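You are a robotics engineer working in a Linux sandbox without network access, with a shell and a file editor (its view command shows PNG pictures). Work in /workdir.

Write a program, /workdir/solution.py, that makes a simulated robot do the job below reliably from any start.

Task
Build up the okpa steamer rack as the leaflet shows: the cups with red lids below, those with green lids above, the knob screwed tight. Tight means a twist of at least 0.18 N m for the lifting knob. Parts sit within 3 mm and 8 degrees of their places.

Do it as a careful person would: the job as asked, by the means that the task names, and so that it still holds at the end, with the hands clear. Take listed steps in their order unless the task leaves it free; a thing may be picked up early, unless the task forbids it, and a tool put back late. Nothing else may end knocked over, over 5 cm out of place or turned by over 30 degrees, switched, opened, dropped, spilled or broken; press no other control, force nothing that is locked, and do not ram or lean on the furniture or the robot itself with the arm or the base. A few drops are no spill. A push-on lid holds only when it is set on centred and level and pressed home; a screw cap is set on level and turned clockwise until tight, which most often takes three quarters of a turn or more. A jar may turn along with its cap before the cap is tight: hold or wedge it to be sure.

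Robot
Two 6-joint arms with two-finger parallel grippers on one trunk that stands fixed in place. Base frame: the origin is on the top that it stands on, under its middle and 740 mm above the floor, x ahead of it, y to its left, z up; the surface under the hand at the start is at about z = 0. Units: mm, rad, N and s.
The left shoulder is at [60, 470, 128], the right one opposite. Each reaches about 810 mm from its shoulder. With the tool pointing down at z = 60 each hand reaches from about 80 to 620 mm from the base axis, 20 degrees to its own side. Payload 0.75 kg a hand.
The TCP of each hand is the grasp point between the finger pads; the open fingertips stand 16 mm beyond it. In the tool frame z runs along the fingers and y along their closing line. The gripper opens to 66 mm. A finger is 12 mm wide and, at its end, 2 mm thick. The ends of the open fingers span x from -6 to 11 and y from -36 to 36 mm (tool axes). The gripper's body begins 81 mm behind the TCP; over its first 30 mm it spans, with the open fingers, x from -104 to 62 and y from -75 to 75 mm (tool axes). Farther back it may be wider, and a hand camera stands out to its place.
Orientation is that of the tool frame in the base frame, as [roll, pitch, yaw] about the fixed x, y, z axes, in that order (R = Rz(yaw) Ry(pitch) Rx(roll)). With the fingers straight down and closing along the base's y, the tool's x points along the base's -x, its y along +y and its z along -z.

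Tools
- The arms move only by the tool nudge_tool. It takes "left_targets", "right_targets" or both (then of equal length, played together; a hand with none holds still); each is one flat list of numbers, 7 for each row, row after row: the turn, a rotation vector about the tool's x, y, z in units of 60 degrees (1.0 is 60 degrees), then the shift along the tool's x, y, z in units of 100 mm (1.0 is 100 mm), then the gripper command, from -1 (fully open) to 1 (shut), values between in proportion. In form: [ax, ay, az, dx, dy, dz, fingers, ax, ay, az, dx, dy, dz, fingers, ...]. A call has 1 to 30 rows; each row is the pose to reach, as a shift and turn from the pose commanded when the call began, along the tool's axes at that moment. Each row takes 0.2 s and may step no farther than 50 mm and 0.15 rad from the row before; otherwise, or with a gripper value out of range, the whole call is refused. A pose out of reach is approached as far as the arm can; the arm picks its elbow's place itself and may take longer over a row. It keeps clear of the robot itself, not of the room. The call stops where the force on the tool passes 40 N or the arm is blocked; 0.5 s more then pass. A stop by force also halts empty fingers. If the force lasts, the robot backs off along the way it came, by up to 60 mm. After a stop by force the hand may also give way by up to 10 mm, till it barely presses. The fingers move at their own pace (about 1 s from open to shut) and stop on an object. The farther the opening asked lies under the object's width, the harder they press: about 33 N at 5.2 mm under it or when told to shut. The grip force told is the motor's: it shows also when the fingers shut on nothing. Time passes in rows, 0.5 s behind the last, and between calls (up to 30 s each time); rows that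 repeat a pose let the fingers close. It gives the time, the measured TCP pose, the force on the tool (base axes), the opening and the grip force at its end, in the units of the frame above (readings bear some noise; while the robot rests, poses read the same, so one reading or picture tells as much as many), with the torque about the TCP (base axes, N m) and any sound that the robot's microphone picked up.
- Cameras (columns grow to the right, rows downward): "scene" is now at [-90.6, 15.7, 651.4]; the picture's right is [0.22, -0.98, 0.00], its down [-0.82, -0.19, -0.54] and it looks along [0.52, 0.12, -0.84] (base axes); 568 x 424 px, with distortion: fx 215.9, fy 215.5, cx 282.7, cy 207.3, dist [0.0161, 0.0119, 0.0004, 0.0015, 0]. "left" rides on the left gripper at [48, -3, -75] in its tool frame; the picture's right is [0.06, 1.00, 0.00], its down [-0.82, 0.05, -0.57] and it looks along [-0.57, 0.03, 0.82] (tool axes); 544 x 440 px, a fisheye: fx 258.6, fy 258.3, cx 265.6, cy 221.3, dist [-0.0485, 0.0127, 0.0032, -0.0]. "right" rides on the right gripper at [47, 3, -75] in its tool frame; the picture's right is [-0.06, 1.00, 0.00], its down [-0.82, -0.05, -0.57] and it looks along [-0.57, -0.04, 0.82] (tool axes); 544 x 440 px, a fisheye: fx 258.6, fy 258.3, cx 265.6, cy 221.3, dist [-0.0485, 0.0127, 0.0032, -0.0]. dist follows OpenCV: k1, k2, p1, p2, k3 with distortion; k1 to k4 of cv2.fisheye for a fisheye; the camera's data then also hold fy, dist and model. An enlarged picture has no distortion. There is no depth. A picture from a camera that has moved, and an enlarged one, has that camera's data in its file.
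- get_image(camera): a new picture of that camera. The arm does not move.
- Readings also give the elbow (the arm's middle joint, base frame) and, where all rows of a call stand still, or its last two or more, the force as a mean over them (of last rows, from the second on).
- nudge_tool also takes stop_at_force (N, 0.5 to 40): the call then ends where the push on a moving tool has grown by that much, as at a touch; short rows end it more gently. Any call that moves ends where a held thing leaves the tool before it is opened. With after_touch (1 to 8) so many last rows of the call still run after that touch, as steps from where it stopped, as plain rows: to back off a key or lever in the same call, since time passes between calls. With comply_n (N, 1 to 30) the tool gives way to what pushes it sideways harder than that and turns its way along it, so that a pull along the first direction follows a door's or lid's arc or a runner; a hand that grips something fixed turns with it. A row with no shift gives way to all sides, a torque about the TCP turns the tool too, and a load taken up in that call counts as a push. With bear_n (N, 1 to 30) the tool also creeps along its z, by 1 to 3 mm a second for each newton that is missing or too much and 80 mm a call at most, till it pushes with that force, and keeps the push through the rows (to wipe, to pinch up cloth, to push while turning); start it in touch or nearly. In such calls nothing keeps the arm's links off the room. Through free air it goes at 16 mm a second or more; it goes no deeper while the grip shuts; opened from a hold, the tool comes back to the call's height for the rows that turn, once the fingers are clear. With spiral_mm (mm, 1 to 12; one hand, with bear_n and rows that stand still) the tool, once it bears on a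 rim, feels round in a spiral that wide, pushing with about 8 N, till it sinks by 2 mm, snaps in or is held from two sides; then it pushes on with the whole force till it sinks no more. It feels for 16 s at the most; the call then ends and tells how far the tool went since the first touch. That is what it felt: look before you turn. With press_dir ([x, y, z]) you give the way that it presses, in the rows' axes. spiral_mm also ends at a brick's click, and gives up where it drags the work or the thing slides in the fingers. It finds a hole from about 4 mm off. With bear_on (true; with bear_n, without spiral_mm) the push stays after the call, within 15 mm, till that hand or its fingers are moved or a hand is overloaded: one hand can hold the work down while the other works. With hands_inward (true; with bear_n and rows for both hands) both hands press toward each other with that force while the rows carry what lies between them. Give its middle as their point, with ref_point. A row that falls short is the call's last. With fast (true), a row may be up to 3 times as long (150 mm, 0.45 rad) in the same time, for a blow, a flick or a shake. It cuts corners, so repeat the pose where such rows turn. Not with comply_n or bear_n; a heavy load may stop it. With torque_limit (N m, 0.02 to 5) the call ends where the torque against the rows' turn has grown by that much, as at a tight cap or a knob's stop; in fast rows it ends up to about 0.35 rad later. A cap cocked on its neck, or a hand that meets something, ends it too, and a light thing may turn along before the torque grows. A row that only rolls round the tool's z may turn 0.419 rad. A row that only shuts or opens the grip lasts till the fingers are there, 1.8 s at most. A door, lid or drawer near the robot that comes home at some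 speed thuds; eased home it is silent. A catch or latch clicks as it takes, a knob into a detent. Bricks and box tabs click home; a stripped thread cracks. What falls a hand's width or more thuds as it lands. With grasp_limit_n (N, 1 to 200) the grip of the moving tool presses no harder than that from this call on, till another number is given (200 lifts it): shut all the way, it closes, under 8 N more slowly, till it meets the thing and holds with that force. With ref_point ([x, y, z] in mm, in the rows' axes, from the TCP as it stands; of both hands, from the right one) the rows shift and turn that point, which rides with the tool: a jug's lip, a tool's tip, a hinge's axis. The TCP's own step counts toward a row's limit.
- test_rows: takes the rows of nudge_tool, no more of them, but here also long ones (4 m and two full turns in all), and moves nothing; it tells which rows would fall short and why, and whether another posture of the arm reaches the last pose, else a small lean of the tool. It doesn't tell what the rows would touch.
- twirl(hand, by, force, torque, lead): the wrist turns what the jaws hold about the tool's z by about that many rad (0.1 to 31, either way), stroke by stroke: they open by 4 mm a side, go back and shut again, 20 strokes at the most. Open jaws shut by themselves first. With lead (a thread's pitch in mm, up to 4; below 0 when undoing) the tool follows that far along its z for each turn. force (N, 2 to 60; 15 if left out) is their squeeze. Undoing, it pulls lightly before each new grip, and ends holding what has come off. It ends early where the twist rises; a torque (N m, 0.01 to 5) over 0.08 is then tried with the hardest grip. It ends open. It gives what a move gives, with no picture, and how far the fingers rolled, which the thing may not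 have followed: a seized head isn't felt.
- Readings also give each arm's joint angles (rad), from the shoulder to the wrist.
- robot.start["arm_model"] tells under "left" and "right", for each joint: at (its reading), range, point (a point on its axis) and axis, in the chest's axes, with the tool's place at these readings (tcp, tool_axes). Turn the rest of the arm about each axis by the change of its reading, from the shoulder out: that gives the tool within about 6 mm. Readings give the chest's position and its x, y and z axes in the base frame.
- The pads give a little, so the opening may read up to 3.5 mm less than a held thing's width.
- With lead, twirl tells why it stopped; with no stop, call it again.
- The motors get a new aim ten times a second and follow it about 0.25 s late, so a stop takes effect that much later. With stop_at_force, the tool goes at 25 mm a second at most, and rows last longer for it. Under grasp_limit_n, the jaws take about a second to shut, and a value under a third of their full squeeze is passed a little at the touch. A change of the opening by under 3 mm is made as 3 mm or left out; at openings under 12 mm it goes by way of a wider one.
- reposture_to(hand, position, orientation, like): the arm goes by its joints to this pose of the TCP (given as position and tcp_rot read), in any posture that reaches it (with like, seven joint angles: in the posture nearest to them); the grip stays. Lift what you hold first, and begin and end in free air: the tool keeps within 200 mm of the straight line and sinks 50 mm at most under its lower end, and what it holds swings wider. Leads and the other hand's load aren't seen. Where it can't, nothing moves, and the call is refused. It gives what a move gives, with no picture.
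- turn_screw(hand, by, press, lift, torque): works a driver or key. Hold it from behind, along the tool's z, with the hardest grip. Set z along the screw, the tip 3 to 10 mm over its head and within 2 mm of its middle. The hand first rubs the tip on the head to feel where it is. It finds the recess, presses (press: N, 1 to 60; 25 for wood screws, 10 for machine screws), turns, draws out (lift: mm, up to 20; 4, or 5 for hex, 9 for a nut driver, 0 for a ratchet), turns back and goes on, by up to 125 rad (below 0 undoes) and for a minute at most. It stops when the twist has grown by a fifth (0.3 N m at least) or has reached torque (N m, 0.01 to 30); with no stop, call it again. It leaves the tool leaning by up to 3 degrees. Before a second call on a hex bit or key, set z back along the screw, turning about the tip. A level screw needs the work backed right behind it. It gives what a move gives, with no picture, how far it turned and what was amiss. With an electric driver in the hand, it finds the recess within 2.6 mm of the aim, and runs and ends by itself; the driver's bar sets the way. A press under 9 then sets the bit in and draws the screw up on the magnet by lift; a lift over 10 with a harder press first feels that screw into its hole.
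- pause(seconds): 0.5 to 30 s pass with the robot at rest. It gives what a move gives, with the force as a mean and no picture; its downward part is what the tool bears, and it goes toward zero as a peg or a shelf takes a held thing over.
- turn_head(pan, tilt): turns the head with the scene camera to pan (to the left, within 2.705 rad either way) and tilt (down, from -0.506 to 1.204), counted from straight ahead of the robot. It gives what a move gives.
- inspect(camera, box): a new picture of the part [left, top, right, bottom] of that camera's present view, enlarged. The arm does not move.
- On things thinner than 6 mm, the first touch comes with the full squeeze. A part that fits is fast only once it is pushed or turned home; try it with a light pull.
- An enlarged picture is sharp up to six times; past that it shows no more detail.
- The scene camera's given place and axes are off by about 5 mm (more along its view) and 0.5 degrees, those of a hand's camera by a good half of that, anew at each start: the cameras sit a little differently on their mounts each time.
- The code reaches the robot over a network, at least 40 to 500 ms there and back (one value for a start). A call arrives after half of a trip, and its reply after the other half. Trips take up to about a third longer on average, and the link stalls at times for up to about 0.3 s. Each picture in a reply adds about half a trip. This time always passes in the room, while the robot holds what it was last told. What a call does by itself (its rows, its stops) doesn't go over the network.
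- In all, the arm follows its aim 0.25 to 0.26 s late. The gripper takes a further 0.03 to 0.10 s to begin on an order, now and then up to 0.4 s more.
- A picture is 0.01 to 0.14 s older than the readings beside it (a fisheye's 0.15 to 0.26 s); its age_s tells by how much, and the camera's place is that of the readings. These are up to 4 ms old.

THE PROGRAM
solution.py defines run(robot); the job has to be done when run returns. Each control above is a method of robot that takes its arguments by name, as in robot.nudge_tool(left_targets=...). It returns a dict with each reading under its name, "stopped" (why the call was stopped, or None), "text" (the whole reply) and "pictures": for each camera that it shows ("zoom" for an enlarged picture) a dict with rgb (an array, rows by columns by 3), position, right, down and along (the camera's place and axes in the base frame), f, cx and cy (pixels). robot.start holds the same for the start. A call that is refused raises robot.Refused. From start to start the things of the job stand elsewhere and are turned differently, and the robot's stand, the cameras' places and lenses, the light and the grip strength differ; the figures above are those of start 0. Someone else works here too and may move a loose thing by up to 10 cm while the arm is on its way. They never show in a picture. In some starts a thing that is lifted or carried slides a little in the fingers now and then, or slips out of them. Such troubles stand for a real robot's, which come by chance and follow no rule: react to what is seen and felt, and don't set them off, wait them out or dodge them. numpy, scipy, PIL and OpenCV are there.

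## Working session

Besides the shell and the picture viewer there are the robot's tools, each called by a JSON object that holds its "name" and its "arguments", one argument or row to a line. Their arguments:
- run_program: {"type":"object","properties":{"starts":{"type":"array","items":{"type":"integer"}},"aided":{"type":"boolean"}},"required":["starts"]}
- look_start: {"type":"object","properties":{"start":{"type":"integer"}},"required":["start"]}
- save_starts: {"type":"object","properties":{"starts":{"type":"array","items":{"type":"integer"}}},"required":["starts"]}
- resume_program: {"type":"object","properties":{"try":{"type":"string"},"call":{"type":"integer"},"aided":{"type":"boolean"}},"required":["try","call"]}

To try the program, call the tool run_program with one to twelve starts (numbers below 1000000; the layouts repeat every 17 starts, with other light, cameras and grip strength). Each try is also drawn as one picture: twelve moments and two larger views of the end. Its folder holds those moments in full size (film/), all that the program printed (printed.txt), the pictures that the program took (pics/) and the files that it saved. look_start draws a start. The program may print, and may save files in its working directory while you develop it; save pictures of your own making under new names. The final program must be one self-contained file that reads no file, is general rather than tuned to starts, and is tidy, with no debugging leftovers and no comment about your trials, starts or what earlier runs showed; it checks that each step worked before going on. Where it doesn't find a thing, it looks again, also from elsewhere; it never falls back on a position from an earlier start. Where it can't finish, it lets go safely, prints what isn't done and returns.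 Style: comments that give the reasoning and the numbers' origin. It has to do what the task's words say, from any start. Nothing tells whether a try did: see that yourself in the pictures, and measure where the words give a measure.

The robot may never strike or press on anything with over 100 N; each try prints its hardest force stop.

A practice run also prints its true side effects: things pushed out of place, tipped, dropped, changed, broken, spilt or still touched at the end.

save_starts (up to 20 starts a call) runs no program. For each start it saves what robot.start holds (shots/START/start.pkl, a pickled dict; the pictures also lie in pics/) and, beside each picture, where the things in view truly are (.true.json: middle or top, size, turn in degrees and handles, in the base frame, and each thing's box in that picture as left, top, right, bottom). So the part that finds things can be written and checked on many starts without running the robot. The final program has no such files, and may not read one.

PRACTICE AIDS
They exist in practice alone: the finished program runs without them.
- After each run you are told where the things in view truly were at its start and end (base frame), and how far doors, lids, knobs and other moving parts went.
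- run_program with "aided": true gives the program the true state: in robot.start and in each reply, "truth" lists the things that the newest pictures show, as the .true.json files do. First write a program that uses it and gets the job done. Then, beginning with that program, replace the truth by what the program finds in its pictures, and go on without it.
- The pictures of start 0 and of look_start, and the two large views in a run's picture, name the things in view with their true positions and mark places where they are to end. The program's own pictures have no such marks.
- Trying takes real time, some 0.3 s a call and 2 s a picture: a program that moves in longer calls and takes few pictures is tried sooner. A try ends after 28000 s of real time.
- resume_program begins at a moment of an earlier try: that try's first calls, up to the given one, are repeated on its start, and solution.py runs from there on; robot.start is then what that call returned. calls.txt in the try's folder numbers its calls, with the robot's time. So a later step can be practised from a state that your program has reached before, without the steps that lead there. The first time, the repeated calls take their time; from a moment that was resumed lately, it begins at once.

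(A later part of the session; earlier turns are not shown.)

```bash
cd /workdir && cat src/c_vision.py
```

```text
# ------------------------------------------------------------------ vision

# A thing's visible edge points in space and in the picture, and what share of all its edges they are.
Outline = namedtuple('Outline', 'points uv normals colours rough shown')


class View:
    """A picture with its camera's pose, and the pieces of the robot that were in the way."""

    def __init__(self, picture, at, blockers=()):
        self.rgb, self.pose, self.blockers = picture['rgb'], at, list(blockers)
        self.focal = np.array([picture['f'], picture.get('fy', picture['f'])])
        self.centre = np.array([picture['cx'], picture['cy']])
        self.model, self.dist = picture.get('model'), picture.get('dist')
        smooth = cv2.GaussianBlur(self.rgb.astype(np.float32), (0, 0), .7)
        self.tone = 20 * np.sqrt(smooth + 10)       # evens out the grain between dark and bright
        # Shares of the brightness don't depend on the light. Red minus green reads
        # 0.47 on a red lid, -0.31 on a green one and under 0.1 on all else.
        r, g, b = np.moveaxis(smooth, -1, 0)
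        total = r + g + b + 30
        warm = (r - g) / total
        self.colours = {RED: ramp(warm, .15, .35), GREEN: ramp(-warm, .08, .24), DARK: -1.5 * np.log(total)}
        self.fields = {}

    def pixels(self, points):
        p = place(inv(self.pose), points)
        if self.model == 'fisheye':
            off = np.hypot(p[..., 0], p[..., 1]) + 1e-9
            angle = np.arctan2(off, p[..., 2])
            u = p[..., :2] * (angle * np.polyval([*self.dist[::-1], 1], angle ** 2) / off)[..., None]
        else:
            u = p[..., :2] / np.maximum(p[..., 2:], 1)
            if self.model:
                k1, k2, p1, p2, k3 = self.dist
                x, y, rr = u[..., 0], u[..., 1], (u ** 2).sum(-1)
                u = u * np.polyval([k3, k2, k1, 1], rr)[..., None] + np.stack(
                    [2 * p1 * x * y + p2 * (rr + 2 * x * x), 2 * p2 * x * y + p1 * (rr + 2 * y * y)], -1)
        return u * self.focal + self.centre

    def covers(self, uv):
        inside = ((uv > 3) & (uv < np.array(self.rgb.shape[1::-1]) - 4)).all(-1)
        if self.model == 'fisheye':     # its picture is round
            inside &= norm(uv - self.centre, axis=-1) < .48 * self.rgb.shape[1]
        return inside

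    def outline(self, thing, others=None):
        """The thing's visible edges. Without others, only its own body counts as hiding them."""
        eye = self.pose[:3, 3]
        own = inv(thing.pose)
        points, tangents, inward, colours, rough = thing.shape.edges(place(own, eye)[0])
        keep = np.flatnonzero(~thing.shape.hides(points, place(own, eye)[0]))
        uv = self.pixels(place(thing.pose, points))
        keep = keep[np.unique(uv[keep] // 3 @ (1, 1e4), return_index=True)[1]]      # crowded points tell no more than one
        whole = max(len(keep), 1)
        if others is not None:
            keep = keep[self.covers(uv[keep])]
            for other in (*others, *self.blockers):
                if other is not thing and len(keep):
                    back = inv(other.pose)
                    keep = keep[~other.shape.hides(place(back @ thing.pose, points[keep]), place(back, eye)[0])]
        points, uv = points[keep], uv[keep]
        along, inward = (self.pixels(place(thing.pose, points + .1 * d[keep])) - uv for d in (tangents, inward))
        normals = unit(along)[:, ::-1] * (1, -1)
        normals[(inward * normals).sum(1) > 0] *= -1
        return Outline(place(thing.pose, points), uv, normals, colours[keep], rough[keep], len(keep) / whole)

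    def crossings(self, uv, normals, colours, span):
        """Offsets and weights of the four best edges within span pixels along each normal."""
        steps = np.arange(-span - 3, span + 3.1, .5)
        along = normals[:, None, ::-1] * (1, -1)

        def profile(image, aside):
            grid = (uv[:, None] + steps[:, None] * normals[:, None] + aside * along).astype(np.float32)
            return cv2.remap(image, grid, None, cv2.INTER_CUBIC, borderMode=cv2.BORDER_REPLICATE)

        tone = np.mean([profile(self.tone, aside) for aside in (-1.5, 0, 1.5)], axis=0)
        slope = norm(tone[:, 2:] - tone[:, :-2], axis=2)
        left, mid, right = slope[:, 4:-6], slope[:, 5:-5], slope[:, 6:-4]
        # The grain makes slopes of about 2; stronger edges count more, up to a point.
        weights = ((mid >= left) & (mid > right)) * np.sqrt(ramp(mid, 2.5, 20))
        offsets = steps[6:-6] + .25 * (left - right) / np.minimum(left - 2 * mid + right, -1e-6)
        for colour in set(colours) & set(self.colours):
            share = profile(self.colours[colour], 0)[colours == colour]
            weights[colours == colour] *= ramp(share[:, :-12] - share[:, 12:], .1, .5)
        best = np.argsort(-weights, axis=1)[:, :4]
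        return np.take_along_axis(offsets, best, 1), np.take_along_axis(weights, best, 1)

    def match(self, things, others):
        """How much edge there is right under the things' outlines."""
        total = 0.0
        for outline in (self.outline(thing, others) for thing in things):
            if outline.shown:
                offsets, weights = self.crossings(*outline[1:4], 3)
                total += (weights * np.exp(-.5 * (offsets / .7) ** 2)).max(1).sum()
        return total

    def field(self, colour):
        """The edges' directions as vectors of length up to 1; with doubled angles where their sign is unknown."""
        if colour not in self.fields:
            image = self.colours.get(colour, self.tone)
            gx, gy = (cv2.Sobel(image, cv2.CV_32F, *order) / 8 for order in ((1, 0), (0, 1)))
            if colour in self.colours:
                field = -np.dstack([gx, gy]) / np.sqrt(gx * gx + gy * gy + .06 ** 2)[..., None]
            else:
                xx, xy, yy = (cv2.GaussianBlur((a * b).sum(2), (0, 0), .8) for a, b in ((gx, gx), (gx, gy), (gy, gy)))
                field = np.dstack([xx - yy, 2 * xy]) / (xx + yy + 3 ** 2)[..., None]
            self.fields[colour] = cv2.GaussianBlur(field, (0, 0), .6)
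        return self.fields[colour]

    def slide(self, uv, normals, colours, span):
        """Slides an outline over the picture by up to span pixels: the best score (up to 1) and its shift."""
        if len(uv) == 0:
            return 0.0, np.zeros(2)
        uv = np.rint(uv).astype(int)
        corner, size = uv.min(0), np.ptp(uv, axis=0) + 1
        doubled = np.c_[normals[:, 0] ** 2 - normals[:, 1] ** 2, 2 * normals.prod(1)]
        colours = np.maximum(colours, WHITE)        # the edges without a sign share one field
        scores = 0
        for colour in set(colours):
            these = colours == colour
            stencil = np.zeros((size[1], size[0], 2), np.float32)
            np.add.at(stencil, tuple((uv - corner)[these].T[::-1]), (doubled if colour == WHITE else normals)[these])
            patch = cv2.warpAffine(self.field(colour), np.c_[np.eye(2), span - corner], (size + 2 * span).tolist(),
                                   flags=cv2.INTER_NEAREST)
            scores = scores + cv2.matchTemplate(patch, stencil, cv2.TM_CCORR)
        v, u = np.unravel_index(scores.argmax(), scores.shape)
        return scores[v, u] / len(uv), np.array([u, v]) - span


class Freedom:
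    """Lets some things and views move together in a fit, by about spread: shift and turn in the axes of pivot."""

    def __init__(self, members, pivot, spread):
        self.members, self.pivot, self.spread = members, pivot, np.array(spread, float)


def alone(thing, shift, turn, rise=None, spin=None):
    """The freedom of a single thing in world axes; rise and spin are for z where they differ."""
    rise, spin = shift if rise is None else rise, turn if spin is None else spin
    return Freedom([thing], pose(thing.middle), [shift, shift, rise, turn, turn, spin])


def fit(views, things, freedoms, others=(), span=8):
    """Moves what is free until the things' outlines lie on the edges in the views.

    Each outline point is drawn to the edges near it, at first to all within span
    pixels and at last only to those within one. Returns the covariance of the
    freedoms and leaves each thing's support and shown share with it.
    """
    spread = np.concatenate([f.spread for f in freedoms])
    used = np.zeros(len(spread))            # in units of spread, so the prior is the identity
    knowledge = np.eye(len(spread))
    for reach in [span] + [s for s in (12, 8, 5, 3) if s < span] + [3]:
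        slopes, offsets, weights, slack, owners = [], [], [], [], []
        for thing in things:
            thing.support = thing.shown = 0.0
            for view in views:
                points, uv, normals, colours, rough, shown = view.outline(thing, (*things, *others))
                if len(points) == 0:
                    continue
                thing.shown = max(thing.shown, shown)
                pull = np.stack([((view.pixels(points + .01 * axis) - uv) * normals).sum(1) / .01
                                 for axis in (X, Y, Z)], 1)
                slopes.append(np.hstack([
                    ((thing in f.members) - (view in f.members)) * part @ f.pivot[:3, :3]
                    for f in freedoms for part in (pull, np.cross(points - f.pivot[:3, 3], pull))]) * spread)
                offset, weight = view.crossings(uv, normals, colours, reach)
                offsets.append(offset)
                weights.append(weight)
                slack.append((rough * norm(pull, axis=1))[:, None])
                owners += [thing] * len(points)
        if not owners:
            break
        slopes, offsets, weights, slack = map(np.vstack, (slopes, offsets, weights, slack))
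        step = np.zeros(len(spread))
        for blur in np.geomspace(reach / 2, max(reach / 6, .7), 10):
            blur = np.hypot(blur, slack)
            near = weights * np.exp(-.5 * ((offsets - (slopes @ step)[:, None]) / blur) ** 2)
            near /= (near.sum(1, keepdims=True) + .15) * (2 * blur) ** 2     # 0.15: the edge may be missing
            knowledge = slopes.T @ (slopes * near.sum(1)[:, None]) + np.eye(len(spread))
            step = np.linalg.solve(knowledge, slopes.T @ (near * offsets).sum(1) - used)
        used += step
        for f, change in zip(freedoms, (step * spread).reshape(-1, 6)):
            change = f.pivot @ pose(change[:3], change[3:]) @ inv(f.pivot)
            for member in f.members:
                member.pose = change @ member.pose
        matched = ((abs(offsets - (slopes @ step)[:, None]) < 1 + 1.5 * slack) * ramp(weights, 0, .5)).max(1)
        for thing in set(owners):
            thing.support = matched[[owner is thing for owner in owners]].mean()
    return inv(knowledge) * np.outer(spread, spread)


def locate(view, things):
    """Finds a hand camera's pose from known things, though it be 10 degrees off. Returns its covariance, or None."""
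    start, tries = view.pose, []
    for roll in np.array([-4, 0, 4]) * DEG:
        view.pose = start @ about(Z, roll)
        outlines = [view.outline(thing, things)[1:4] for thing in things]
        uv, normals, colours = map(np.concatenate, zip(*outlines))
        middle = norm(uv - view.centre, axis=1) < 220       # here a turn of the camera only shifts the picture
        score, shift = view.slide(uv[middle], normals[middle], colours[middle], 45)
        tries.append((score, view.pose @ pose(turn=np.r_[shift[1], -shift[0], 0] / view.focal[0])))
    view.pose = max(tries, key=lambda pair: pair[0])[1]
    for span in (20, 5):
        covariance = fit([view], things, [Freedom([view], pose(view.pose[:3, 3]), [12] * 3 + [3 * DEG] * 3)], span=span)
    shown = sum(thing.shown for thing in things)
    return covariance if shown > 1.5 and sum(thing.support * thing.shown for thing in things) > .7 * shown else None


TABLE = np.array([[-60, -640], [640, 760]])     # the part of the table that is searched: all that the arms reach
GRAIN = 1.25                                    # mm of table per pixel of a plan view


def plan_view(views):
    """Joins views taken from one point into one that looks straight down; level circles stay circles in it."""
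    eye = views[0].pose[:3, 3]
    rows, columns = ((TABLE[1] - TABLE[0]) / GRAIN).astype(int)
    v, u = np.mgrid[:rows, :columns]
    ground = np.dstack([TABLE[1, 0] - GRAIN * v, TABLE[1, 1] - GRAIN * u, 0 * u])
    total, weight = np.zeros((rows, columns, 3)), np.full((rows, columns, 1), 1e-9)
    for view in views:
        uv = view.pixels(ground)
        margin = np.minimum(uv, np.array(view.rgb.shape[1::-1]) - uv).min(2)
        share = (view.covers(uv) * ramp(margin, 0, 30))[..., None]       # feathered, so seams make no edges
        total += share * cv2.remap(view.rgb, uv.astype(np.float32), None, cv2.INTER_CUBIC)
        weight += share
    at = pose(eye)
    at[:3, :3] = np.array([-Y, -X, -Z]).T
    cy, cx = (TABLE[1] - eye[:2]) / GRAIN
    return View({'rgb': total / weight, 'f': eye[2] / GRAIN, 'cx': cx, 'cy': cy}, at, views[0].blockers)


def resting(shape, lean, direction):
    """A part's pose on the table, its middle over the origin and its axis leaning toward direction."""
    m = about(Z, direction) @ about(Y, lean) @ pose(-shape.height / 2 * Z)
    return lifted(m, -place(m, shape.skin)[:, 2].min())


def ways_to_lie(kind):
    """Pairs of lean and direction. A tapered cup lies at 75 degrees; a tier repeats every quarter turn."""
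    if kind == 'stand':
        return [(0, 0)]
    if kind == 'tier':
        return [(0, a) for a in np.arange(0, 90, 7.5) * DEG]
    if 'cup' in kind:
        return [(0, 0), (np.pi, 0)] + [(75 * DEG, a) for a in np.arange(0, 360, 15) * DEG]
    return [(0, 0)] + [(np.pi / 2, a) for a in np.arange(0, 180, 15) * DEG]


def align(view, thing, span, others=None):
    """Shifts a thing over the table, by up to span mm, to where its outline fits best. Returns the score."""
    _, uv, normals, colours, _, shown = view.outline(thing, others)
    per_mm = (view.pixels(thing.middle + np.array([X, Y])) - view.pixels(thing.middle[None])).T
    score, shift = view.slide(uv, normals, colours, int(min(span * norm(per_mm, 2), 150)))
    thing.pose = pose((*np.linalg.lstsq(per_mm, shift, rcond=.05)[0], 0)) @ thing.pose
    return score * ramp(shown, 0, .6)


def guess(view, kind, spot, floor, span, others=None):
    """The score of the best way for a part to lie at the height floor within span mm of spot, and that part."""
    found = []
    for lean, direction in ways_to_lie(kind):
        thing = Thing(SHAPES[kind], pose((*spot[:2], floor)) @ resting(SHAPES[kind], lean, direction), kind)
        found.append((align(view, thing, span, others) - .04 * (lean > 0), thing))      # in doubt it stands
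    return max(found, key=lambda pair: pair[0])


def peaks(plan, depth, least, apart, height=0):
    """The deepest spots in a map of depths over a plan view, so far apart, as places at that height."""
    eye, spots = plan.pose[:3, 3], []
    while depth.max() > least:
        v, u = np.unravel_index(depth.argmax(), depth.shape)
        spots.append(eye[:2] - ((u, v) - plan.centre)[::-1] * (eye[2] - height) / plan.focal[0])
        cv2.circle(depth, (int(u), int(v)), int(apart / GRAIN), 0, -1)
    return spots


def depth_in(mask):
    return GRAIN * cv2.distanceTransform(mask.astype(np.uint8), cv2.DIST_L2, 3)


def spots_for(plan, kind, floor):
    """Where to look for a part, and how far round each place: by a lid's colour, or else everywhere."""
    if 'cup' not in kind:
        span = 110 if SHAPES[kind].radius > 50 else 50
        return itertools.product(*(np.arange(low + span, high, 2 * span) for low, high in TABLE.T)), span
    lids = plan.colours[RED if 'red' in kind else GREEN] > .5
    return peaks(plan, depth_in(lids), 3, 35, floor + 35), 40       # a lid seen edge on is still 11 mm wide
```

```bash
cd /workdir && cat src/d_arm.py
```

```text
# -------------------------------------------------------------------- arms

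# The chain of robot.start['arm_model']: each joint's place in the link before it, and its axis.
LINKS = [((0, 0, 0), Z), ((0, 0, 0), Y), ((59.5, 0, 300), Y), ((0, 0, 200), Z), ((0, 0, 100), Y), ((0, 0, 199.7), Z)]
JOINT_RANGE = np.array([[-3.054, -1.815, .035, -3.054, -1.833, -3.054], [3.054, 1.222, 3.107, 3.054, 2.199, 3.054]])
UPPER_ARM, FOREARM, HAND = np.hypot(59.5, 300), 300.0, 199.7
ELBOW_SET = np.arctan2(59.5, 300)
OPEN = 66.0
DOWN = about(Y, np.pi)      # the tool with its fingers straight down

# How far each joint's command has to lead it, as fitted to the readings: against the arm's weight
# and the friction that this adds (both per mm of the hand's lever), and against plain friction.
SAG = np.array([0, .28, .13, .6, .6, 0]) * DEG / 100
DRAG = np.array([0, .17, .07, 0, 0, 0]) * DEG / 100
FRICTION = np.array([.15, .24, .25, .15, .17, .2]) * DEG

# The robot's pieces, as (link, block), measured in pictures. The last link's frame is the tool's.
BODY = [(1, Block((110, -25, 25, -35, 35), (310, -25, 25, -35, 35), spacing=50)),
        (2, Block((-40, -35, 35, -50, 50), (300, -25, 25, -35, 35), spacing=40)),
        (5, Block((-230, -30, 30, -40, 40), (-96, -28, 28, -30, 30), spacing=20)),     # wrist
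        (5, Block((-96, -33, 30, -76, 76), (-72, -24, 18, -76, 76))),                  # the fingers' rail
        (5, Block((-93, 20, 63, -10, 10), (-72, 42, 63, -10, 10))),                    # hand camera
        (5, Block((-130, -110, -25, -21, 21), (-88, -110, -62, -21, 21)))]             # block on the other side
FINGER = [Block((16, -6, 6, 0, 2), (-38, -26, 26, 0, 19), spacing=6), Block((-38, -28, 28, 0, 24), (-72, -20, 20, 0, 26))]

# What may be off about an arm, and by about how much (see the task's notes on readings and cameras):
# the joints' zeros, the place and lean of its foot, the place and turn of its camera on the hand.
DOUBT = np.r_[[3 * DEG] * 6, 8, 8, 4, .5 * DEG, .5 * DEG, 1e-6, [2.5] * 3, [.3 * DEG] * 3]


def chain(foot, q):
    """The frames of the six links for joint angles q (..., 6)."""
    frames = [foot]
    for i, (at, axis) in enumerate(LINKS):
        frames.append(frames[-1] @ pose(at, np.multiply.outer(q[..., i], axis)))
    return frames[1:]


def solve(foot, tool):
    """Joint angles for tool poses, elbow up and wrist bent forward; NaN where they are out of reach."""
    tool = inv(foot) @ tool
    x, y, z = np.moveaxis(tool[..., :3, 3] - HAND * tool[..., :3, 2], -1, 0)
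    bend = (x * x + y * y + z * z - UPPER_ARM ** 2 - FOREARM ** 2) / (2 * UPPER_ARM * FOREARM)
    bend = np.arccos(np.where(abs(bend) < 1, bend, np.nan))
    waist = np.arctan2(y, x)
    lean = np.arctan2(np.hypot(x, y), z) - np.arctan2(FOREARM * np.sin(bend), UPPER_ARM + FOREARM * np.cos(bend))
    r = about(Y, -np.nan_to_num(lean + bend)) @ about(Z, -waist) @ tool
    return np.stack([waist, lean - ELBOW_SET, bend + ELBOW_SET, np.arctan2(r[..., 1, 2], r[..., 0, 2]),
                     np.arccos(np.clip(r[..., 2, 2], -1, 1)), np.arctan2(r[..., 2, 1], -r[..., 2, 0])], -1)


def camera_pose(picture):
    m = pose(picture['position'])
    m[:3, :3] = Rotation.from_matrix(np.array([picture['right'], picture['down'], picture['along']]).T).as_matrix()
    return m


class Arm:
    """One arm, worked in joint angles, with its friction and its calibration allowed for."""

    def __init__(self, robot, name):
        self.robot, self.name = robot, name
        self.side = 1 if name == 'left' else -1
        self.mirror = np.array([-self.side, 1, 1, -self.side, 1, -self.side])
        self.foot = pose((60, 470 * self.side, 128))
        self.load, self.grip = None, None       # the part in the fingers, and the tool's pose in its frame
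        self.note(robot.start)
        self.mount = inv(self.nominal(self.q)) @ camera_pose(robot.start['pictures'][name])
        self.mount[:3, 3] = 47.5, -3 * self.side, -75
        self.errors, self.sightings = np.zeros(len(DOUBT)), []
        self.command = None         # the commanded joint angles, while they are known
        self.opening = OPEN
        self.clear = 0.0            # the height from which the hand last went down among things

    def note(self, reply):
        self.reply = reply
        self.q = np.delete(reply[self.name + '_joint angles'], 2) * self.mirror     # the third reading is a dummy
        self.width = reply[self.name + '_grip_width']
        if self.load:
            self.load.pose = self.tool() @ inv(self.grip)

    def nominal(self, q):
        return chain(self.foot, q)[-1]

    def frames(self, q, errors=None):
        """Where the links truly are at the readings q."""
        errors = self.errors if errors is None else errors
        return chain(self.foot @ pose(errors[6:9], errors[9:12]), q + errors[:6])

    def tool(self, q=None):
        return self.frames(self.q if q is None else q)[-1]

    def joints(self, tool):
        """The readings at which the tool truly has these poses."""
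        return solve(self.foot @ pose(self.errors[6:9], self.errors[9:12]), tool) - self.errors[:6]

    def eye(self, q, errors=None):
        errors = self.errors if errors is None else errors
        return self.frames(q, errors)[-1] @ pose(errors[12:15], errors[15:18]) @ self.mount

    def pieces(self, q, width):
        frames = self.frames(q)
        sides = [frames[-1] @ about(Z, turn) @ pose(width / 2 * Y) for turn in (0, np.pi)]
        return [Thing(block, side) for side in sides for block in FINGER] + [Thing(block, frames[i]) for i, block in BODY]

    def learn(self, seen, covariance):
        """Adds a camera pose, found from known things at the present readings, and solves the calibration anew."""
        unmodelled = np.diag([.8] * 3 + [.12 * DEG] * 3) ** 2
        self.sightings.append((self.q, seen, inv(np.linalg.cholesky(covariance + unmodelled))))

        def misfit(scaled):
            return np.concatenate([scaled] + [weigh @ gap(self.eye(q, scaled * DOUBT), camera)
                                              for q, camera, weigh in self.sightings])

        self.errors = least_squares(misfit, self.errors / DOUBT, loss='soft_l1', f_scale=2.5).x * DOUBT

    def leads(self, q):
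        """By how much the commands must lead the joints at q, to move them down (first row) or up in angle."""
        frames = chain(self.foot, q)
        hand = place(frames[-1], -120 * Z)[0]
        lever = np.array([np.cross(m[:3, :3] @ axis, hand - m[:3, 3])[2] for m, (_, axis) in zip(frames, LINKS)])
        if self.load and self.load.kind == 'tier':      # it adds a quarter to the weight
            lever *= 1.25
        return SAG * lever + np.outer((-1, 1), FRICTION + DRAG * abs(lever))

    def resume(self):
        """Rows count from the commanded pose, which can't be read; this sets it to a known one close by."""
        self.command = self.q + self.leads(self.q).mean(0)
        tool = self.nominal(self.command)
        self.note(self.robot.reposture_to(
            hand=self.name, position=tool[:3, 3].tolist(),
            orientation=Rotation.from_matrix(tool[:3, :3]).as_euler('xyz').tolist(),
            like=np.insert(self.command * self.mirror, 2, 0).tolist()))

    def send(self, commands, **options):
        """Plays commanded joint angles as rows, with rows put in between where the steps are too long."""
        poses = [self.nominal(self.command)]
        for before, after in zip([self.command, *commands], commands):
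            step = gap(poses[-1], self.nominal(after))
            count = int(max(norm(step[:3]) / 46, norm(step[3:]) / .14)) + 1
            poses += list(self.nominal(np.linspace(before, after, count + 1)[1:]))
        for first in range(0, len(poses) - 1, 22):      # 22 rows stay under half a turn
            steps = [gap(np.eye(4), inv(poses[first]) @ m) for m in poses[first + 1:first + 23]]
            rows = [[*step[3:] / (60 * DEG), *step[:3] / 100, 1 - 2 * self.opening / OPEN] for step in steps]
            self.note(self.robot.nudge_tool(**{self.name + '_targets': np.ravel(rows).tolist()}, **options))
            if self.reply['stopped'] or 'out of reach' in self.reply['text']:
                self.command = None
                raise Trouble(f"the {self.name} arm stopped short: {self.reply['stopped'] or 'out of reach'}")
        self.command = commands[-1]

    def follow(self, path, rest=2, **options):
        """Takes the readings through path and rests for so many rows. Each command leads its joint the way it has to go."""
        if self.command is None:
            self.resume()
        commands, last = [self.command], self.q
        for q in path:
            going = abs(q - last) > .06 * DEG       # a reading's steps are 0.088 degrees
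            down, up = self.leads(q)
            commands.append(np.where(going, q + np.where(q > last, up, down), commands[-1]))
            last = np.where(going, q, last)
        self.send(commands[1:] + commands[-1:] * rest, **options)

    def dipped(self, q, depth):
        """The readings q with the shoulder alone turned, so that the tool sinks by depth."""
        return q + np.eye(6)[1] * depth / norm((self.tool(q) - self.foot)[:2, 3])

    def dip(self, depth):
        """Lowers the tool by the shoulder alone; returns how far it sank.

        A joint sticks and slips by some 0.3 degrees, so a straight way strays by 2 mm.
        But the stud is about level with the shoulder, whose errors there only change the depth.
        """
        height = self.tool()[2, 3]
        self.follow(np.linspace(self.q, self.dipped(self.q, depth), 4)[1:])
        return height - self.tool()[2, 3]

    def trim(self, goal, within):
        """Sets the tool so that a dip would take it to within so many mm of goal. Tells whether it was so already.

        The wrist does the most, at the cost of a slight tilt: its short lever makes its slips small.
        """
        ease = np.array([.1, 0, .08, 1, 1, 1]) * DEG
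        weigh = 1 / np.array([.3, .3, 3, .7 * DEG, .7 * DEG, DEG])
        owed = np.zeros(6)
        for tries in range(5):
            q = self.dipped(self.q, (self.tool() - goal)[2, 3])
            miss = gap(self.tool(q), goal)
            if norm(miss[:2]) < within and norm(miss[3:]) < 1.5 * DEG * within:
                return tries == 0
            slopes = weigh[:, None] * np.array([gap(self.tool(q), self.tool(q + step)) for step in np.diag(ease)]).T
            step = ease * np.linalg.solve(slopes.T @ slopes + np.eye(6), slopes.T @ (weigh * miss))
            aim = self.q + step + np.where(step * owed > 0, owed, 0)        # a joint that stuck is asked for more
            self.follow([aim])
            owed = aim - self.q
        return False

    def line(self, goal, stride=25):
        """The readings along a straight way from the present pose to goal."""
        start = self.tool()
        step = gap(start, goal)
        count = int(max(norm(step[:3]), norm(step[3:]) * 300) / stride) + 1
        path = self.joints(np.array([moved(start, step * (i + 1) / count) for i in range(count)]))
        if not ((path > JOINT_RANGE[0]) & (path < JOINT_RANGE[1])).all():
            raise Trouble(f'the {self.name} arm does not reach')
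        return path

    def arc(self, q, bulge=0, stride=40):
        """The readings along a way straight in the joints, with bulge added at its middle; it eases in and out."""
        share = np.linspace(0, 1, 41)[:, None]
        curve = self.q + (1 - np.cos(np.pi * share)) / 2 * (q - self.q) + np.sin(np.pi * share) * bulge
        stops = self.nominal(curve)
        steps = np.array([gap(a, b) for a, b in zip(stops, stops[1:])])
        along = np.cumsum([0, *np.maximum(norm(steps[:, :3], axis=1), 300 * norm(steps[:, 3:], axis=1))])
        count = int(along[-1] / stride) + 1
        rows = np.cumsum([.5] + [1] * (count - 1) + [.5]) / count * along[-1]
        return np.stack([np.interp(rows, along, joint) for joint in curve.T], 1)

    def posture(self, inward, radius, height, lean, roll):
        """The readings for a place by the foot: its bearing from ahead, and the fingers' outward lean, in degrees."""
        plane = pose(self.foot[:3, 3] * (1, 1, 0)) @ about(Z, -self.side * inward * DEG)
        return self.joints(plane @ pose((radius, 0, height)) @ about(Y, -lean * DEG) @ DOWN @ about(Z, self.side * roll * DEG))

    def rise(self):
        """Goes straight up again, to where the hand is clear of things."""
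        if self.tool()[2, 3] < self.clear - 5:
            self.follow(self.line(lifted(self.tool(), self.clear - self.tool()[2, 3]), 15))

    def jaws(self, opening, force=200):
        self.opening = opening
        self.follow([self.q], rest=0, grasp_limit_n=force)
```

```bash
cd /workdir && cat src/e_room.py src/f_plan.py
```

```text
# -------------------------------------------------------------------- room

PARTS = {'tier': 2, 'stand': 1, 'red cup': 4, 'green cup': 4, 'knob': 1, 'sleeve': 1}      # the easiest to find first
ORDER = ['tier'] + ['red cup'] * 4 + ['sleeve', 'tier'] + ['green cup'] * 4 + ['knob']      # as on the leaflet
FOUND = .85     # the support that a new find needs: other edges in the room reach 0.8 by chance
THERE = .7      # the support that shows a part to be where it is expected


def loose(thing):
    """The freedom of a part that lies about. The knob's ribs blur its outline too much to tell its lean."""
    return alone(thing, 4, (.5 if thing.kind == 'knob' else 5) * DEG, spin=5 * DEG)


class Room:
    """Where the parts are, by the cameras. rack lists the stand and what is built on it so far."""

    def __init__(self, robot):
        self.robot = robot
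        self.arms = [Arm(robot, name) for name in ('left', 'right')]
        self.scene = robot.start['pictures']['scene']
        self.level = np.eye(4)      # from the scene camera's reported frame to the world
        self.things, self.rack = [], []
        self.plan = None            # the latest plan view

    def missing(self):
        return [kind for kind, count in PARTS.items() if sum(t.kind == kind for t in self.things) < count]

    def next_kind(self):
        return (ORDER + [None])[len(self.rack) - 1]

    def loose_parts(self, kind=None):
        held = [arm.load for arm in self.arms]
        return [thing for thing in self.things if thing not in self.rack + held and kind in (None, thing.kind)]

    def top_plate(self):
        return [thing for thing in self.rack if thing.kind in ('stand', 'tier')][-1]

    def places(self):
        """The free places in the rack for the next part."""
        if self.next_kind() == 'knob':
            return [self.rack[0].pose @ pose(THREAD_TOP * Z)]
        if self.next_kind() in ('tier', 'sleeve'):
            height = COLLAR + sum(thing.shape.height for thing in self.rack if thing.kind in ('tier', 'sleeve'))
            return [self.rack[0].pose @ pose(height * Z)]
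        holes = [self.top_plate().pose @ pose((x, y, PLATE - CUP_SHOULDER)) for x, y, _ in HOLES]
        return [hole for hole in holes if all(norm((thing.pose - hole)[:3, 3]) > 20 for thing in self.rack)]

    def accept(self, thing):
        """Counts a part to the rack if it was seen in one of the free places. Tells whether it was."""
        for goal in self.places() if thing.kind == self.next_kind() else ():
            off = inv(goal) @ thing.pose
            # A part that isn't home rests at least 5 mm higher, or leans. The knob's outline is the vaguest.
            high = 4.5 if thing.kind == 'knob' else 3
            if thing.support > THERE and norm(off[:2, 3]) < 4 and abs(off[2, 3]) < high and tilt(off) < 6 * DEG:
                thing.pose = goal @ about(Z, heading(off))      # the parts fit closer than the cameras measure
                self.rack.append(thing)
                return True
        return False

    def free_spots(self):
        """Places on the bare table, the roomiest first. The boards' wood is told from its grey by red minus blue."""
        r, g, b = np.moveaxis(cv2.blur(self.plan.rgb, (5, 5)), -1, 0)
        rows, columns = np.mgrid[:r.shape[0], :r.shape[1]]
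        ground = np.dstack([TABLE[1, 0] - GRAIN * rows, TABLE[1, 1] - GRAIN * columns, 0 * rows + 20])
        bare = (r - b < .1 * (r + g + b)) & (ground[..., 0] > 30) & (abs(ground[..., 1]) < 400)
        for thing in self.things + FIXTURES:
            bare &= thing.distance(ground) > 0
        return peaks(self.plan, depth_in(bare), 45, 50)

    def blockers(self):
        return [piece for arm in self.arms for piece in arm.pieces(arm.q, arm.width)]

    def zoom(self, points):
        """An enlarged view of these points from the scene camera; 96 pixels give its sharpest enlargement."""
        uv = View(self.scene, self.level @ camera_pose(self.scene)).pixels(points)
        whole = np.array(self.scene['rgb'].shape[1::-1])
        size = np.clip(np.ptp(uv, axis=0) + 12, (96, 72), whole)
        corner = np.clip((uv.min(0) + uv.max(0) - size) / 2, 0, whole - size)
        picture = self.robot.inspect(camera='scene', box=np.r_[corner, corner + size].astype(int).tolist())['pictures']['zoom']
        return View(picture, self.level @ camera_pose(picture), self.blockers())

    def hand_view(self, arm):
        picture = self.robot.get_image(camera=arm.name)['pictures'][arm.name]
        return View(picture, arm.eye(arm.q), arm.pieces(arm.q, arm.width))

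    def together(self, *added):
        """The rack's freedom: it slides and turns on the table. It is set level anew, so that errors don't add up."""
        stand = self.rack[0].pose
        flat = pose((*stand[:2, 3], 0), heading(stand) * Z)
        for thing in (*self.rack, *added):
            thing.pose = flat @ inv(stand) @ thing.pose
        return Freedom([*self.rack, *added], flat, [4, 4, .7, .15 * DEG, .15 * DEG, 3 * DEG])

    def vacant(self, thing):
        """Whether a find lies where a part could, clear of the fixtures and of the parts already known."""
        return all(other.distance(thing.middle)[0] > .3 * thing.shape.radius for other in self.things) \
            and all(fixture.distance(thing.middle)[0] > -15 for fixture in FIXTURES)

    def search(self, plan, views=(), floor=BOARD / 2):
        """Adds the missing parts that show in a plan view. Each find must hold up in a closer picture, or in views."""
        def best(kind, spots, span, others):
            found = sorted((guess(plan, kind, spot, floor, span, others) for spot in spots), key=lambda pair: -pair[0])
            return [thing for score, thing in found if score > .3 and self.vacant(thing)]

        for kind in self.missing():
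            rough = best(kind, *spots_for(plan, kind, floor), None)[:PARTS[kind] + 4]
            for thing in best(kind, [thing.middle for thing in rough], 15, self.things):
                self.confirm(thing, views)

    def confirm(self, thing, views=()):
        if thing.kind in self.missing() and self.vacant(thing):
            views = [*views, self.zoom(thing.skin)]
            for span in (12, 4):
                fit(views, [thing], [loose(thing)], self.things, span)
            if thing.kind == 'stand':
                self.turn_to_fit([thing], views, np.pi / 2)
                fit(views, [thing], [loose(thing)], self.things, 3)
            if thing.support > FOUND and thing.shown > .4:
                self.things.append(thing)
                self.rack += [thing] * (thing.kind == 'stand')

    def turn_to_fit(self, group, views, period):
        """Turns a group about the axis of its first member to where it fits best."""
        starts = [thing.pose for thing in group]

        def turned(angle):
            for thing, start in zip(group, starts):
                thing.pose = starts[0] @ about(Z, angle) @ inv(starts[0]) @ start
            return sum(view.match(group, {*self.things, *group}) for view in views)

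        turned(max(np.arange(0, period, 4 * DEG), key=turned))

    def rack_shows(self):
        """Whether the last fit saw the rack where it is thought to be."""
        shown = sum(thing.shown for thing in self.rack)
        return shown > .15 and sum(thing.support * thing.shown for thing in self.rack) > THERE * shown

    def check_rack(self):
        """A glance at the rack before an arm sets out: its rod is the one thing that stands high."""
        fit([self.zoom(np.vstack([thing.skin for thing in self.rack]))], self.rack, [self.together()], self.things, 5)
        if sum(thing.shown for thing in self.rack) > .5 and not self.rack_shows():
            raise Trouble('the rack has been moved')

    def follow_rack(self, plan):
        """Measures the rack. If it was moved, its top plate tells where to, and the rest how it is turned."""
        for moved_away in (False, True):
            if moved_away:
                top = self.top_plate()
                probe = Thing(top.shape, top.pose)
                for span in (130, 15):
                    align(plan, probe, span)
                shift = probe.pose @ inv(top.pose)
                for thing in self.rack:
                    thing.pose = shift @ thing.pose
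            views = [self.zoom(np.vstack([thing.skin for thing in self.rack]))]
            fit(views, self.rack, [self.together()], self.things, 12)
            if moved_away or len(self.rack) == 1:
                self.turn_to_fit(self.rack, views, 2 * np.pi)
            fit(views, self.rack, [self.together()], self.things, 5)
            if self.rack_shows():
                return
        raise Trouble('the rack does not show as it was built')

    def survey(self):
        """With the arms parked: checks the known parts and seeks the missing ones."""
        xs, ys = np.linspace(*TABLE[:, 0], 3), np.linspace(*TABLE[:, 1], 5)
        tiles = [self.zoom(np.array(list(itertools.product(xs[i:i + 2], ys[j:j + 2], [0]))))
                 for i in range(2) for j in range(4)]
        self.plan = plan_view(tiles)
        if self.rack:
            self.follow_rack(self.plan)
        for thing in self.loose_parts():
            fit(tiles, [thing], [loose(thing)], self.things)
            if thing.support < THERE and thing.shown > .3:
                self.things.remove(thing)
        self.search(self.plan)
        if len(self.rack) > 1 and self.next_kind() in self.missing():       # it may have fallen into or onto the rack
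            for goal in self.places():
                self.confirm(Thing(SHAPES[self.next_kind()], goal, self.next_kind()))
            self.search(self.plan, floor=self.top_plate().pose[2, 3] + PLATE)

    def set_level(self):
        """Levels the world by the parts that stand flat, each on the table or on a board."""
        flat = [thing for thing in self.things if thing.shape.radius > 20 and tilt(thing.pose) < 3 * DEG]
        foot = self.rack[0].pose[:3, 3]

        def change(x):
            return pose((*foot[:2], x[0]), (x[1], x[2], 0)) @ pose(-foot)

        def misfit(x):
            poses = change(x) @ np.array([thing.pose for thing in flat])
            leans = poses[:, :2, 2] * [[thing.shape.radius] for thing in flat] * 3     # wide parts tell it best
            return np.r_[x[0], wrap(poses[:, 2, 3], BOARD), leans.ravel()]

        self.level = change(least_squares(misfit, np.zeros(3), loss='soft_l1', x_scale=(1, .003, .003)).x)
        for thing in self.things:
            thing.pose = self.level @ thing.pose

    def look(self, arm, subject=(), *freedoms):
        """Measures subject and the arm's load in a picture each of its own camera and the scene's.

        Returns the change that takes a pose in the world to the arm's own reckoning of it.
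        """
        hand = self.hand_view(arm)
        held = [arm.load] if arm.load else []
        things = [*subject, *held]
        views = [hand, self.zoom(np.vstack([thing.skin for thing in things]))]
        carried = Freedom([hand, *held], pose(arm.tool()[:3, 3]), [2] * 3 + [.4 * DEG] * 3)
        for span in (16, 4):
            fit(views, things, [carried, *freedoms, *map(loose, held)], self.things, span)
        if held:
            arm.grip = inv(arm.load.pose) @ arm.tool()
        return arm.eye(arm.q) @ inv(hand.pose)


# ---------------------------------------------------------------- planning

# How a part is held. seats: heights on its axis and how far the TCP stays behind them. leans: of the tool against
# that axis, in degrees. Both have the best first. Then the width read there, the opening to come and go with, and
# the squeeze. The tier needs a lean, so that the rod passes the gripper's body; a lying part needs one, so that it
# can be stood up. The lying sleeve is too thin for the fingers' full depth. Thin cups take a light grip.
Hold = namedtuple('Hold', 'seats leans width opening force')
LEANS = (0, 15, -15, 30, -30, 45, -45, 55, 65, 75, 90)
CUP_HOLD = Hold(((52, 0), (44, 0)), LEANS, 55.5, OPEN, 14)
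HOLDS = {'tier': Hold(((22, 0),), (40, 45, 35, 50, 55), 23.1, 46, 200),
         'red cup': CUP_HOLD,
         'green cup': CUP_HOLD,
         'sleeve': Hold(((30, 0), (22, 10)), LEANS, 25.3, 46, 200),
         'knob': Hold(((22, 0), (14, 6)), LEANS, 34, 58, 200)}
Move = namedtuple('Move', 'cost arm thing start grip goals')
SPINS = np.arange(24) * 15 * DEG
LIFT = 85.0             # lifted by this, a part clears the cups that stand on the boards
EASY = 11               # a move that costs less has a good 5 mm of room, and no joint near its end
REACH = 590.0           # from shoulder to wrist, where 600 is the arm stretched out


def clearance(pieces, obstacles, floor):
    """For pieces at many poses, the least distance to the floor and the obstacles, up to 30 mm.

    Only fingers and parts are placed to the millimetre; all else counts as 5 mm thicker.
    """
    least = np.full(len(pieces[0].pose), 30.0)
    for piece in pieces:
        skin = piece.shape.skin
        slack = 0 if piece.kind or piece.shape in FINGER else 5
        middle = place(piece.pose, skin.mean(0, keepdims=True))[:, 0]
        bound = norm(skin - skin.mean(0), axis=1).max() + slack
        least = np.minimum(least, (piece.pose[:, 2, :3] @ skin.T).min(1) + piece.pose[:, 2, 3] - floor - slack)
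        for obstacle in obstacles:
            near = (obstacle.distance(middle) - bound < least) & (least > 0)
            if near.any():
                points = place(inv(obstacle.pose) @ piece.pose[near], skin)
                least[near] = np.minimum(least[near], obstacle.shape.distance(points).min(1) - slack)
    return least


def grips_for(kind):
    """The tool's poses in a part's frame, by hold and by spin about the part's axis; and what each hold costs."""
    hold = HOLDS[kind]
    holds = list(itertools.product(enumerate(hold.seats), enumerate(hold.leans)))
    grips = np.array([pose(height * Z) @ about(Y, -lean * DEG) @ DOWN @ pose(-back * Z)
                      for (_, (height, back)), (_, lean) in holds])
    return about(Z, SPINS) @ grips[:, None], np.array([i + .3 * j + 2 * (lean > 60) for (i, _), (j, lean) in holds])


def on_rod(room, at):
    return norm((at - room.rack[0].pose)[:2, 3]) < 20


def rise_for(room, at):
    """How far a part goes straight up from that pose, or down to it: clear of the stud if it is on the rod."""
    return room.rack[0].pose[2, 3] + STUD_TOP + 22 - at[2, 3] if on_rod(room, at) else LIFT


def hand_costs(room, arm, thing, at, grips, least=3, extra=()):
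    """What each grip costs with the part at that pose, the straight way up from it included; and its readings."""
    tools = at @ grips
    q = arm.joints(np.array([lifted(tools, height) for height in np.linspace(0, rise_for(room, at), 5)]))
    spare = np.minimum(q - JOINT_RANGE[0], JOINT_RANGE[1] - q).min((0, -1))
    stretch = 2 * FOREARM * np.cos((q[..., 2] + arm.errors[2] - ELBOW_SET).min(0) / 2)
    bend = q[..., 4].min(0)     # a straight wrist whirls round at the smallest correction
    # The fingers must close about level, to pass down either side of the part.
    fine = (spare > .2) & (stretch < REACH) & (bend > .25) & (abs(tools[..., 2, 1]) < .1)
    fingers, body = np.full((2, *fine.shape), -np.inf)
    if fine.any():
        floor = min(place(at, thing.shape.skin)[:, 2].min(), BOARD)
        pieces = arm.pieces(q[:, fine].reshape(-1, 6), HOLDS[thing.kind].opening)
        others = [other for other in (*room.things, *FIXTURES, *extra) if other is not thing]
        fingers[fine], body[fine] = (clearance(some, others, floor).reshape(5, -1).min(0) for some in (pieces[:4], pieces[4:]))
    cost = (30 * np.exp(-fingers / 2.3) + 12 * np.exp(-body / 6)
            + 3 * ramp(stretch, 535, REACH) + 2 * ramp(-bend, -.7, -.25) + ramp(-spare, -.6, -.2))
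    return np.where(np.minimum(fingers, body) > least, cost, np.inf), np.nan_to_num(q[0])


def may_spin(room, thing, goal, angles):
    """By which angles a part may end up spun against its goal: any, but for a tier's square hole on the rod."""
    return (abs(wrap(angles, np.pi / 2)) < .01) | (thing.kind != 'tier' or not on_rod(room, goal))


def framings(thing, at):
    """Poses that are the same to a part as at. A round one is spun till its y is level, as the fingers must close."""
    if thing.kind == 'tier':
        return [at]
    ends = [at, at @ pose(SLEEVE * Z, np.pi * X)] if thing.kind == 'sleeve' else [at]       # either end may be its top
    return [m @ about(Z, np.arctan2(-m[2, 1], -m[2, 0])) for m in ends if len(ends) == 1 or m[2, 2] > -.5]


def plan_moves(room, thing, start, goals, whim=0):
    """The ways to take a part from start to each of the goals, the best first. whim shuffles the choice of grips."""
    grips, hold_costs = grips_for(thing.kind)
    moves = []
    for arm, start in itertools.product(room.arms, framings(thing, start)):
        take, q_take = hand_costs(room, arm, thing, start, grips)
        take += hold_costs[:, None] + whim * np.random.default_rng(whim).random(take.shape)
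        holds = np.isfinite(take).any(1)
        for goal in goals if holds.any() else ():
            put, q_put = hand_costs(room, arm, thing, goal, grips[holds])
            swing = abs(q_put[:, :, None] - q_take[holds, None]).sum(-1)
            cost = put[:, :, None] + take[holds, None] + .3 * swing
            cost[:, ~may_spin(room, thing, goal, SPINS[:, None] - SPINS)] = np.inf
            hold, _, spin = np.unravel_index(cost.argmin(), cost.shape)
            if np.isfinite(cost.min()):
                moves.append(Move(cost.min(), arm, thing, start, grips[holds][hold, spin], [goal]))
    return sorted(moves, key=lambda move: move.cost)


def rests(room, thing, lying=False):
    """Poses for setting a part down on the bare table: upright, or else lying in all directions."""
    ways = [way for way in ways_to_lie(thing.kind) if (0 < way[0] < np.pi if lying else way[0] == 0)]
    spots = room.free_spots()[:5 if lying else 14] if thing.kind != 'tier' else []
    return [pose((*spot, 0)) @ resting(thing.shape, *way) for spot in spots for way in ways[::3]]


def plan_aside(room, thing, onward, limit, whim):
    """A move of a part to the bare table, from where it can go on to one of the poses onward; or None."""
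    for lying in (False, True):
        for move in plan_moves(room, thing, thing.pose, rests(room, thing, lying), whim):
            if move.cost < limit and any(on.cost < limit for on in plan_moves(room, thing, move.goals[0], onward)):
                return move
    return None


def hemmed_in(room):
    """The parts beside the rack that would be much harder to take once the next tier and its cups are on."""
    tier = room.places()[0]
    ghost = column(*tier[:2, 3], 0, tier[2, 3] + 25, SHAPES['tier'].radius)
    for thing in room.loose_parts():
        if thing.kind != 'tier' and ghost.distance(thing.middle)[0] < 110:
            grips, hold_costs = grips_for(thing.kind)
            now, later = (min((hand_costs(room, arm, thing, start, grips, extra=extra)[0] + hold_costs[:, None]).min()
                              for arm in room.arms for start in framings(thing, thing.pose)) for extra in ([], [ghost]))
            if later > now + 5:
                yield thing


def plan_next(room, whim):
    """The next move: a part straight to its place, or to where it is easier to take, or a part out of the way."""
    places, parts = room.places(), room.loose_parts(room.next_kind())
    direct = [move._replace(goals=places) for thing in parts for move in plan_moves(room, thing, thing.pose, places, whim)]
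    neighbours = [other for other in room.loose_parts()
                  if any(other is not thing and other.distance(thing.skin).min() < 30 for thing in parts)]

    def aside(things, limit):
        return (plan_aside(room, thing, rests(room, thing)[:3], limit, whim) for thing in things)

    def choices():
        if room.next_kind() == 'tier':
            yield from aside(hemmed_in(room), np.inf)
        for limit in (EASY + whim, np.inf):
            yield min((move for move in direct if move.cost < limit), key=lambda move: move.cost, default=None)
            yield from (plan_aside(room, thing, places, limit, whim) for thing in parts)
            yield from aside(neighbours, limit)
        yield from aside(parts, np.inf)

    for move in choices():
        if move:
            return move
    raise Trouble(f'no grip takes the {room.next_kind()} anywhere')


def plan_put(room, arm, goals):
    """The best end pose for the part that the arm holds, as it sits in the fingers now; or None."""
    options = []
    for goal in goals:
        cost, q = hand_costs(room, arm, arm.load, goal, about(Z, SPINS) @ arm.grip, least=.1)
        cost = np.where(may_spin(room, arm.load, goal, SPINS), cost + .3 * abs(q - arm.q).sum(1), np.inf)
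        options.append((cost.min(), goal @ about(Z, SPINS[cost.argmin()])))
    cost, goal = min(options, key=lambda option: option[0], default=(np.inf, None))
    return goal if np.isfinite(cost) else None


def way_to(room, arm, q):
    """The room to spare on the best way from here to q, and its readings. Where need be, it bulges up and in."""
    obstacles = [thing for thing in room.things if thing is not arm.load] + FIXTURES
    ways = []
    for lift, tuck in [(0, 0)] + list(itertools.product((4, 8, 13, 20, 30), (0, .8, 1.6))):
        bulge = lift * DEG * np.array([0, -1, tuck, 0, 0, 0])
        path = np.vstack([arm.q, arm.arc(q, bulge, stride=12)])
        pieces = arm.pieces(path, max(arm.width, arm.opening))
        if arm.load:
            pieces.append(Thing(arm.load.shape, arm.tool(path) @ inv(arm.grip), arm.load.kind))
        # The floor is at the cups' height: one may have been moved under the way unseen.
        free = clearance(pieces, obstacles, BOARD + 51)
        # The way needs 20 mm, except near an end that has less itself.
        steps = np.arange(len(path))
        spare = (free - np.minimum(np.minimum(free[0] + 2 * steps, max(free[-1], 3) + 2 * steps[::-1]) - 3, 20)).min()
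        ways.append((spare, bulge))
        if spare >= 0:
            break
    spare, bulge = max(ways, key=lambda way: way[0])
    return spare, arm.arc(q, bulge)
```

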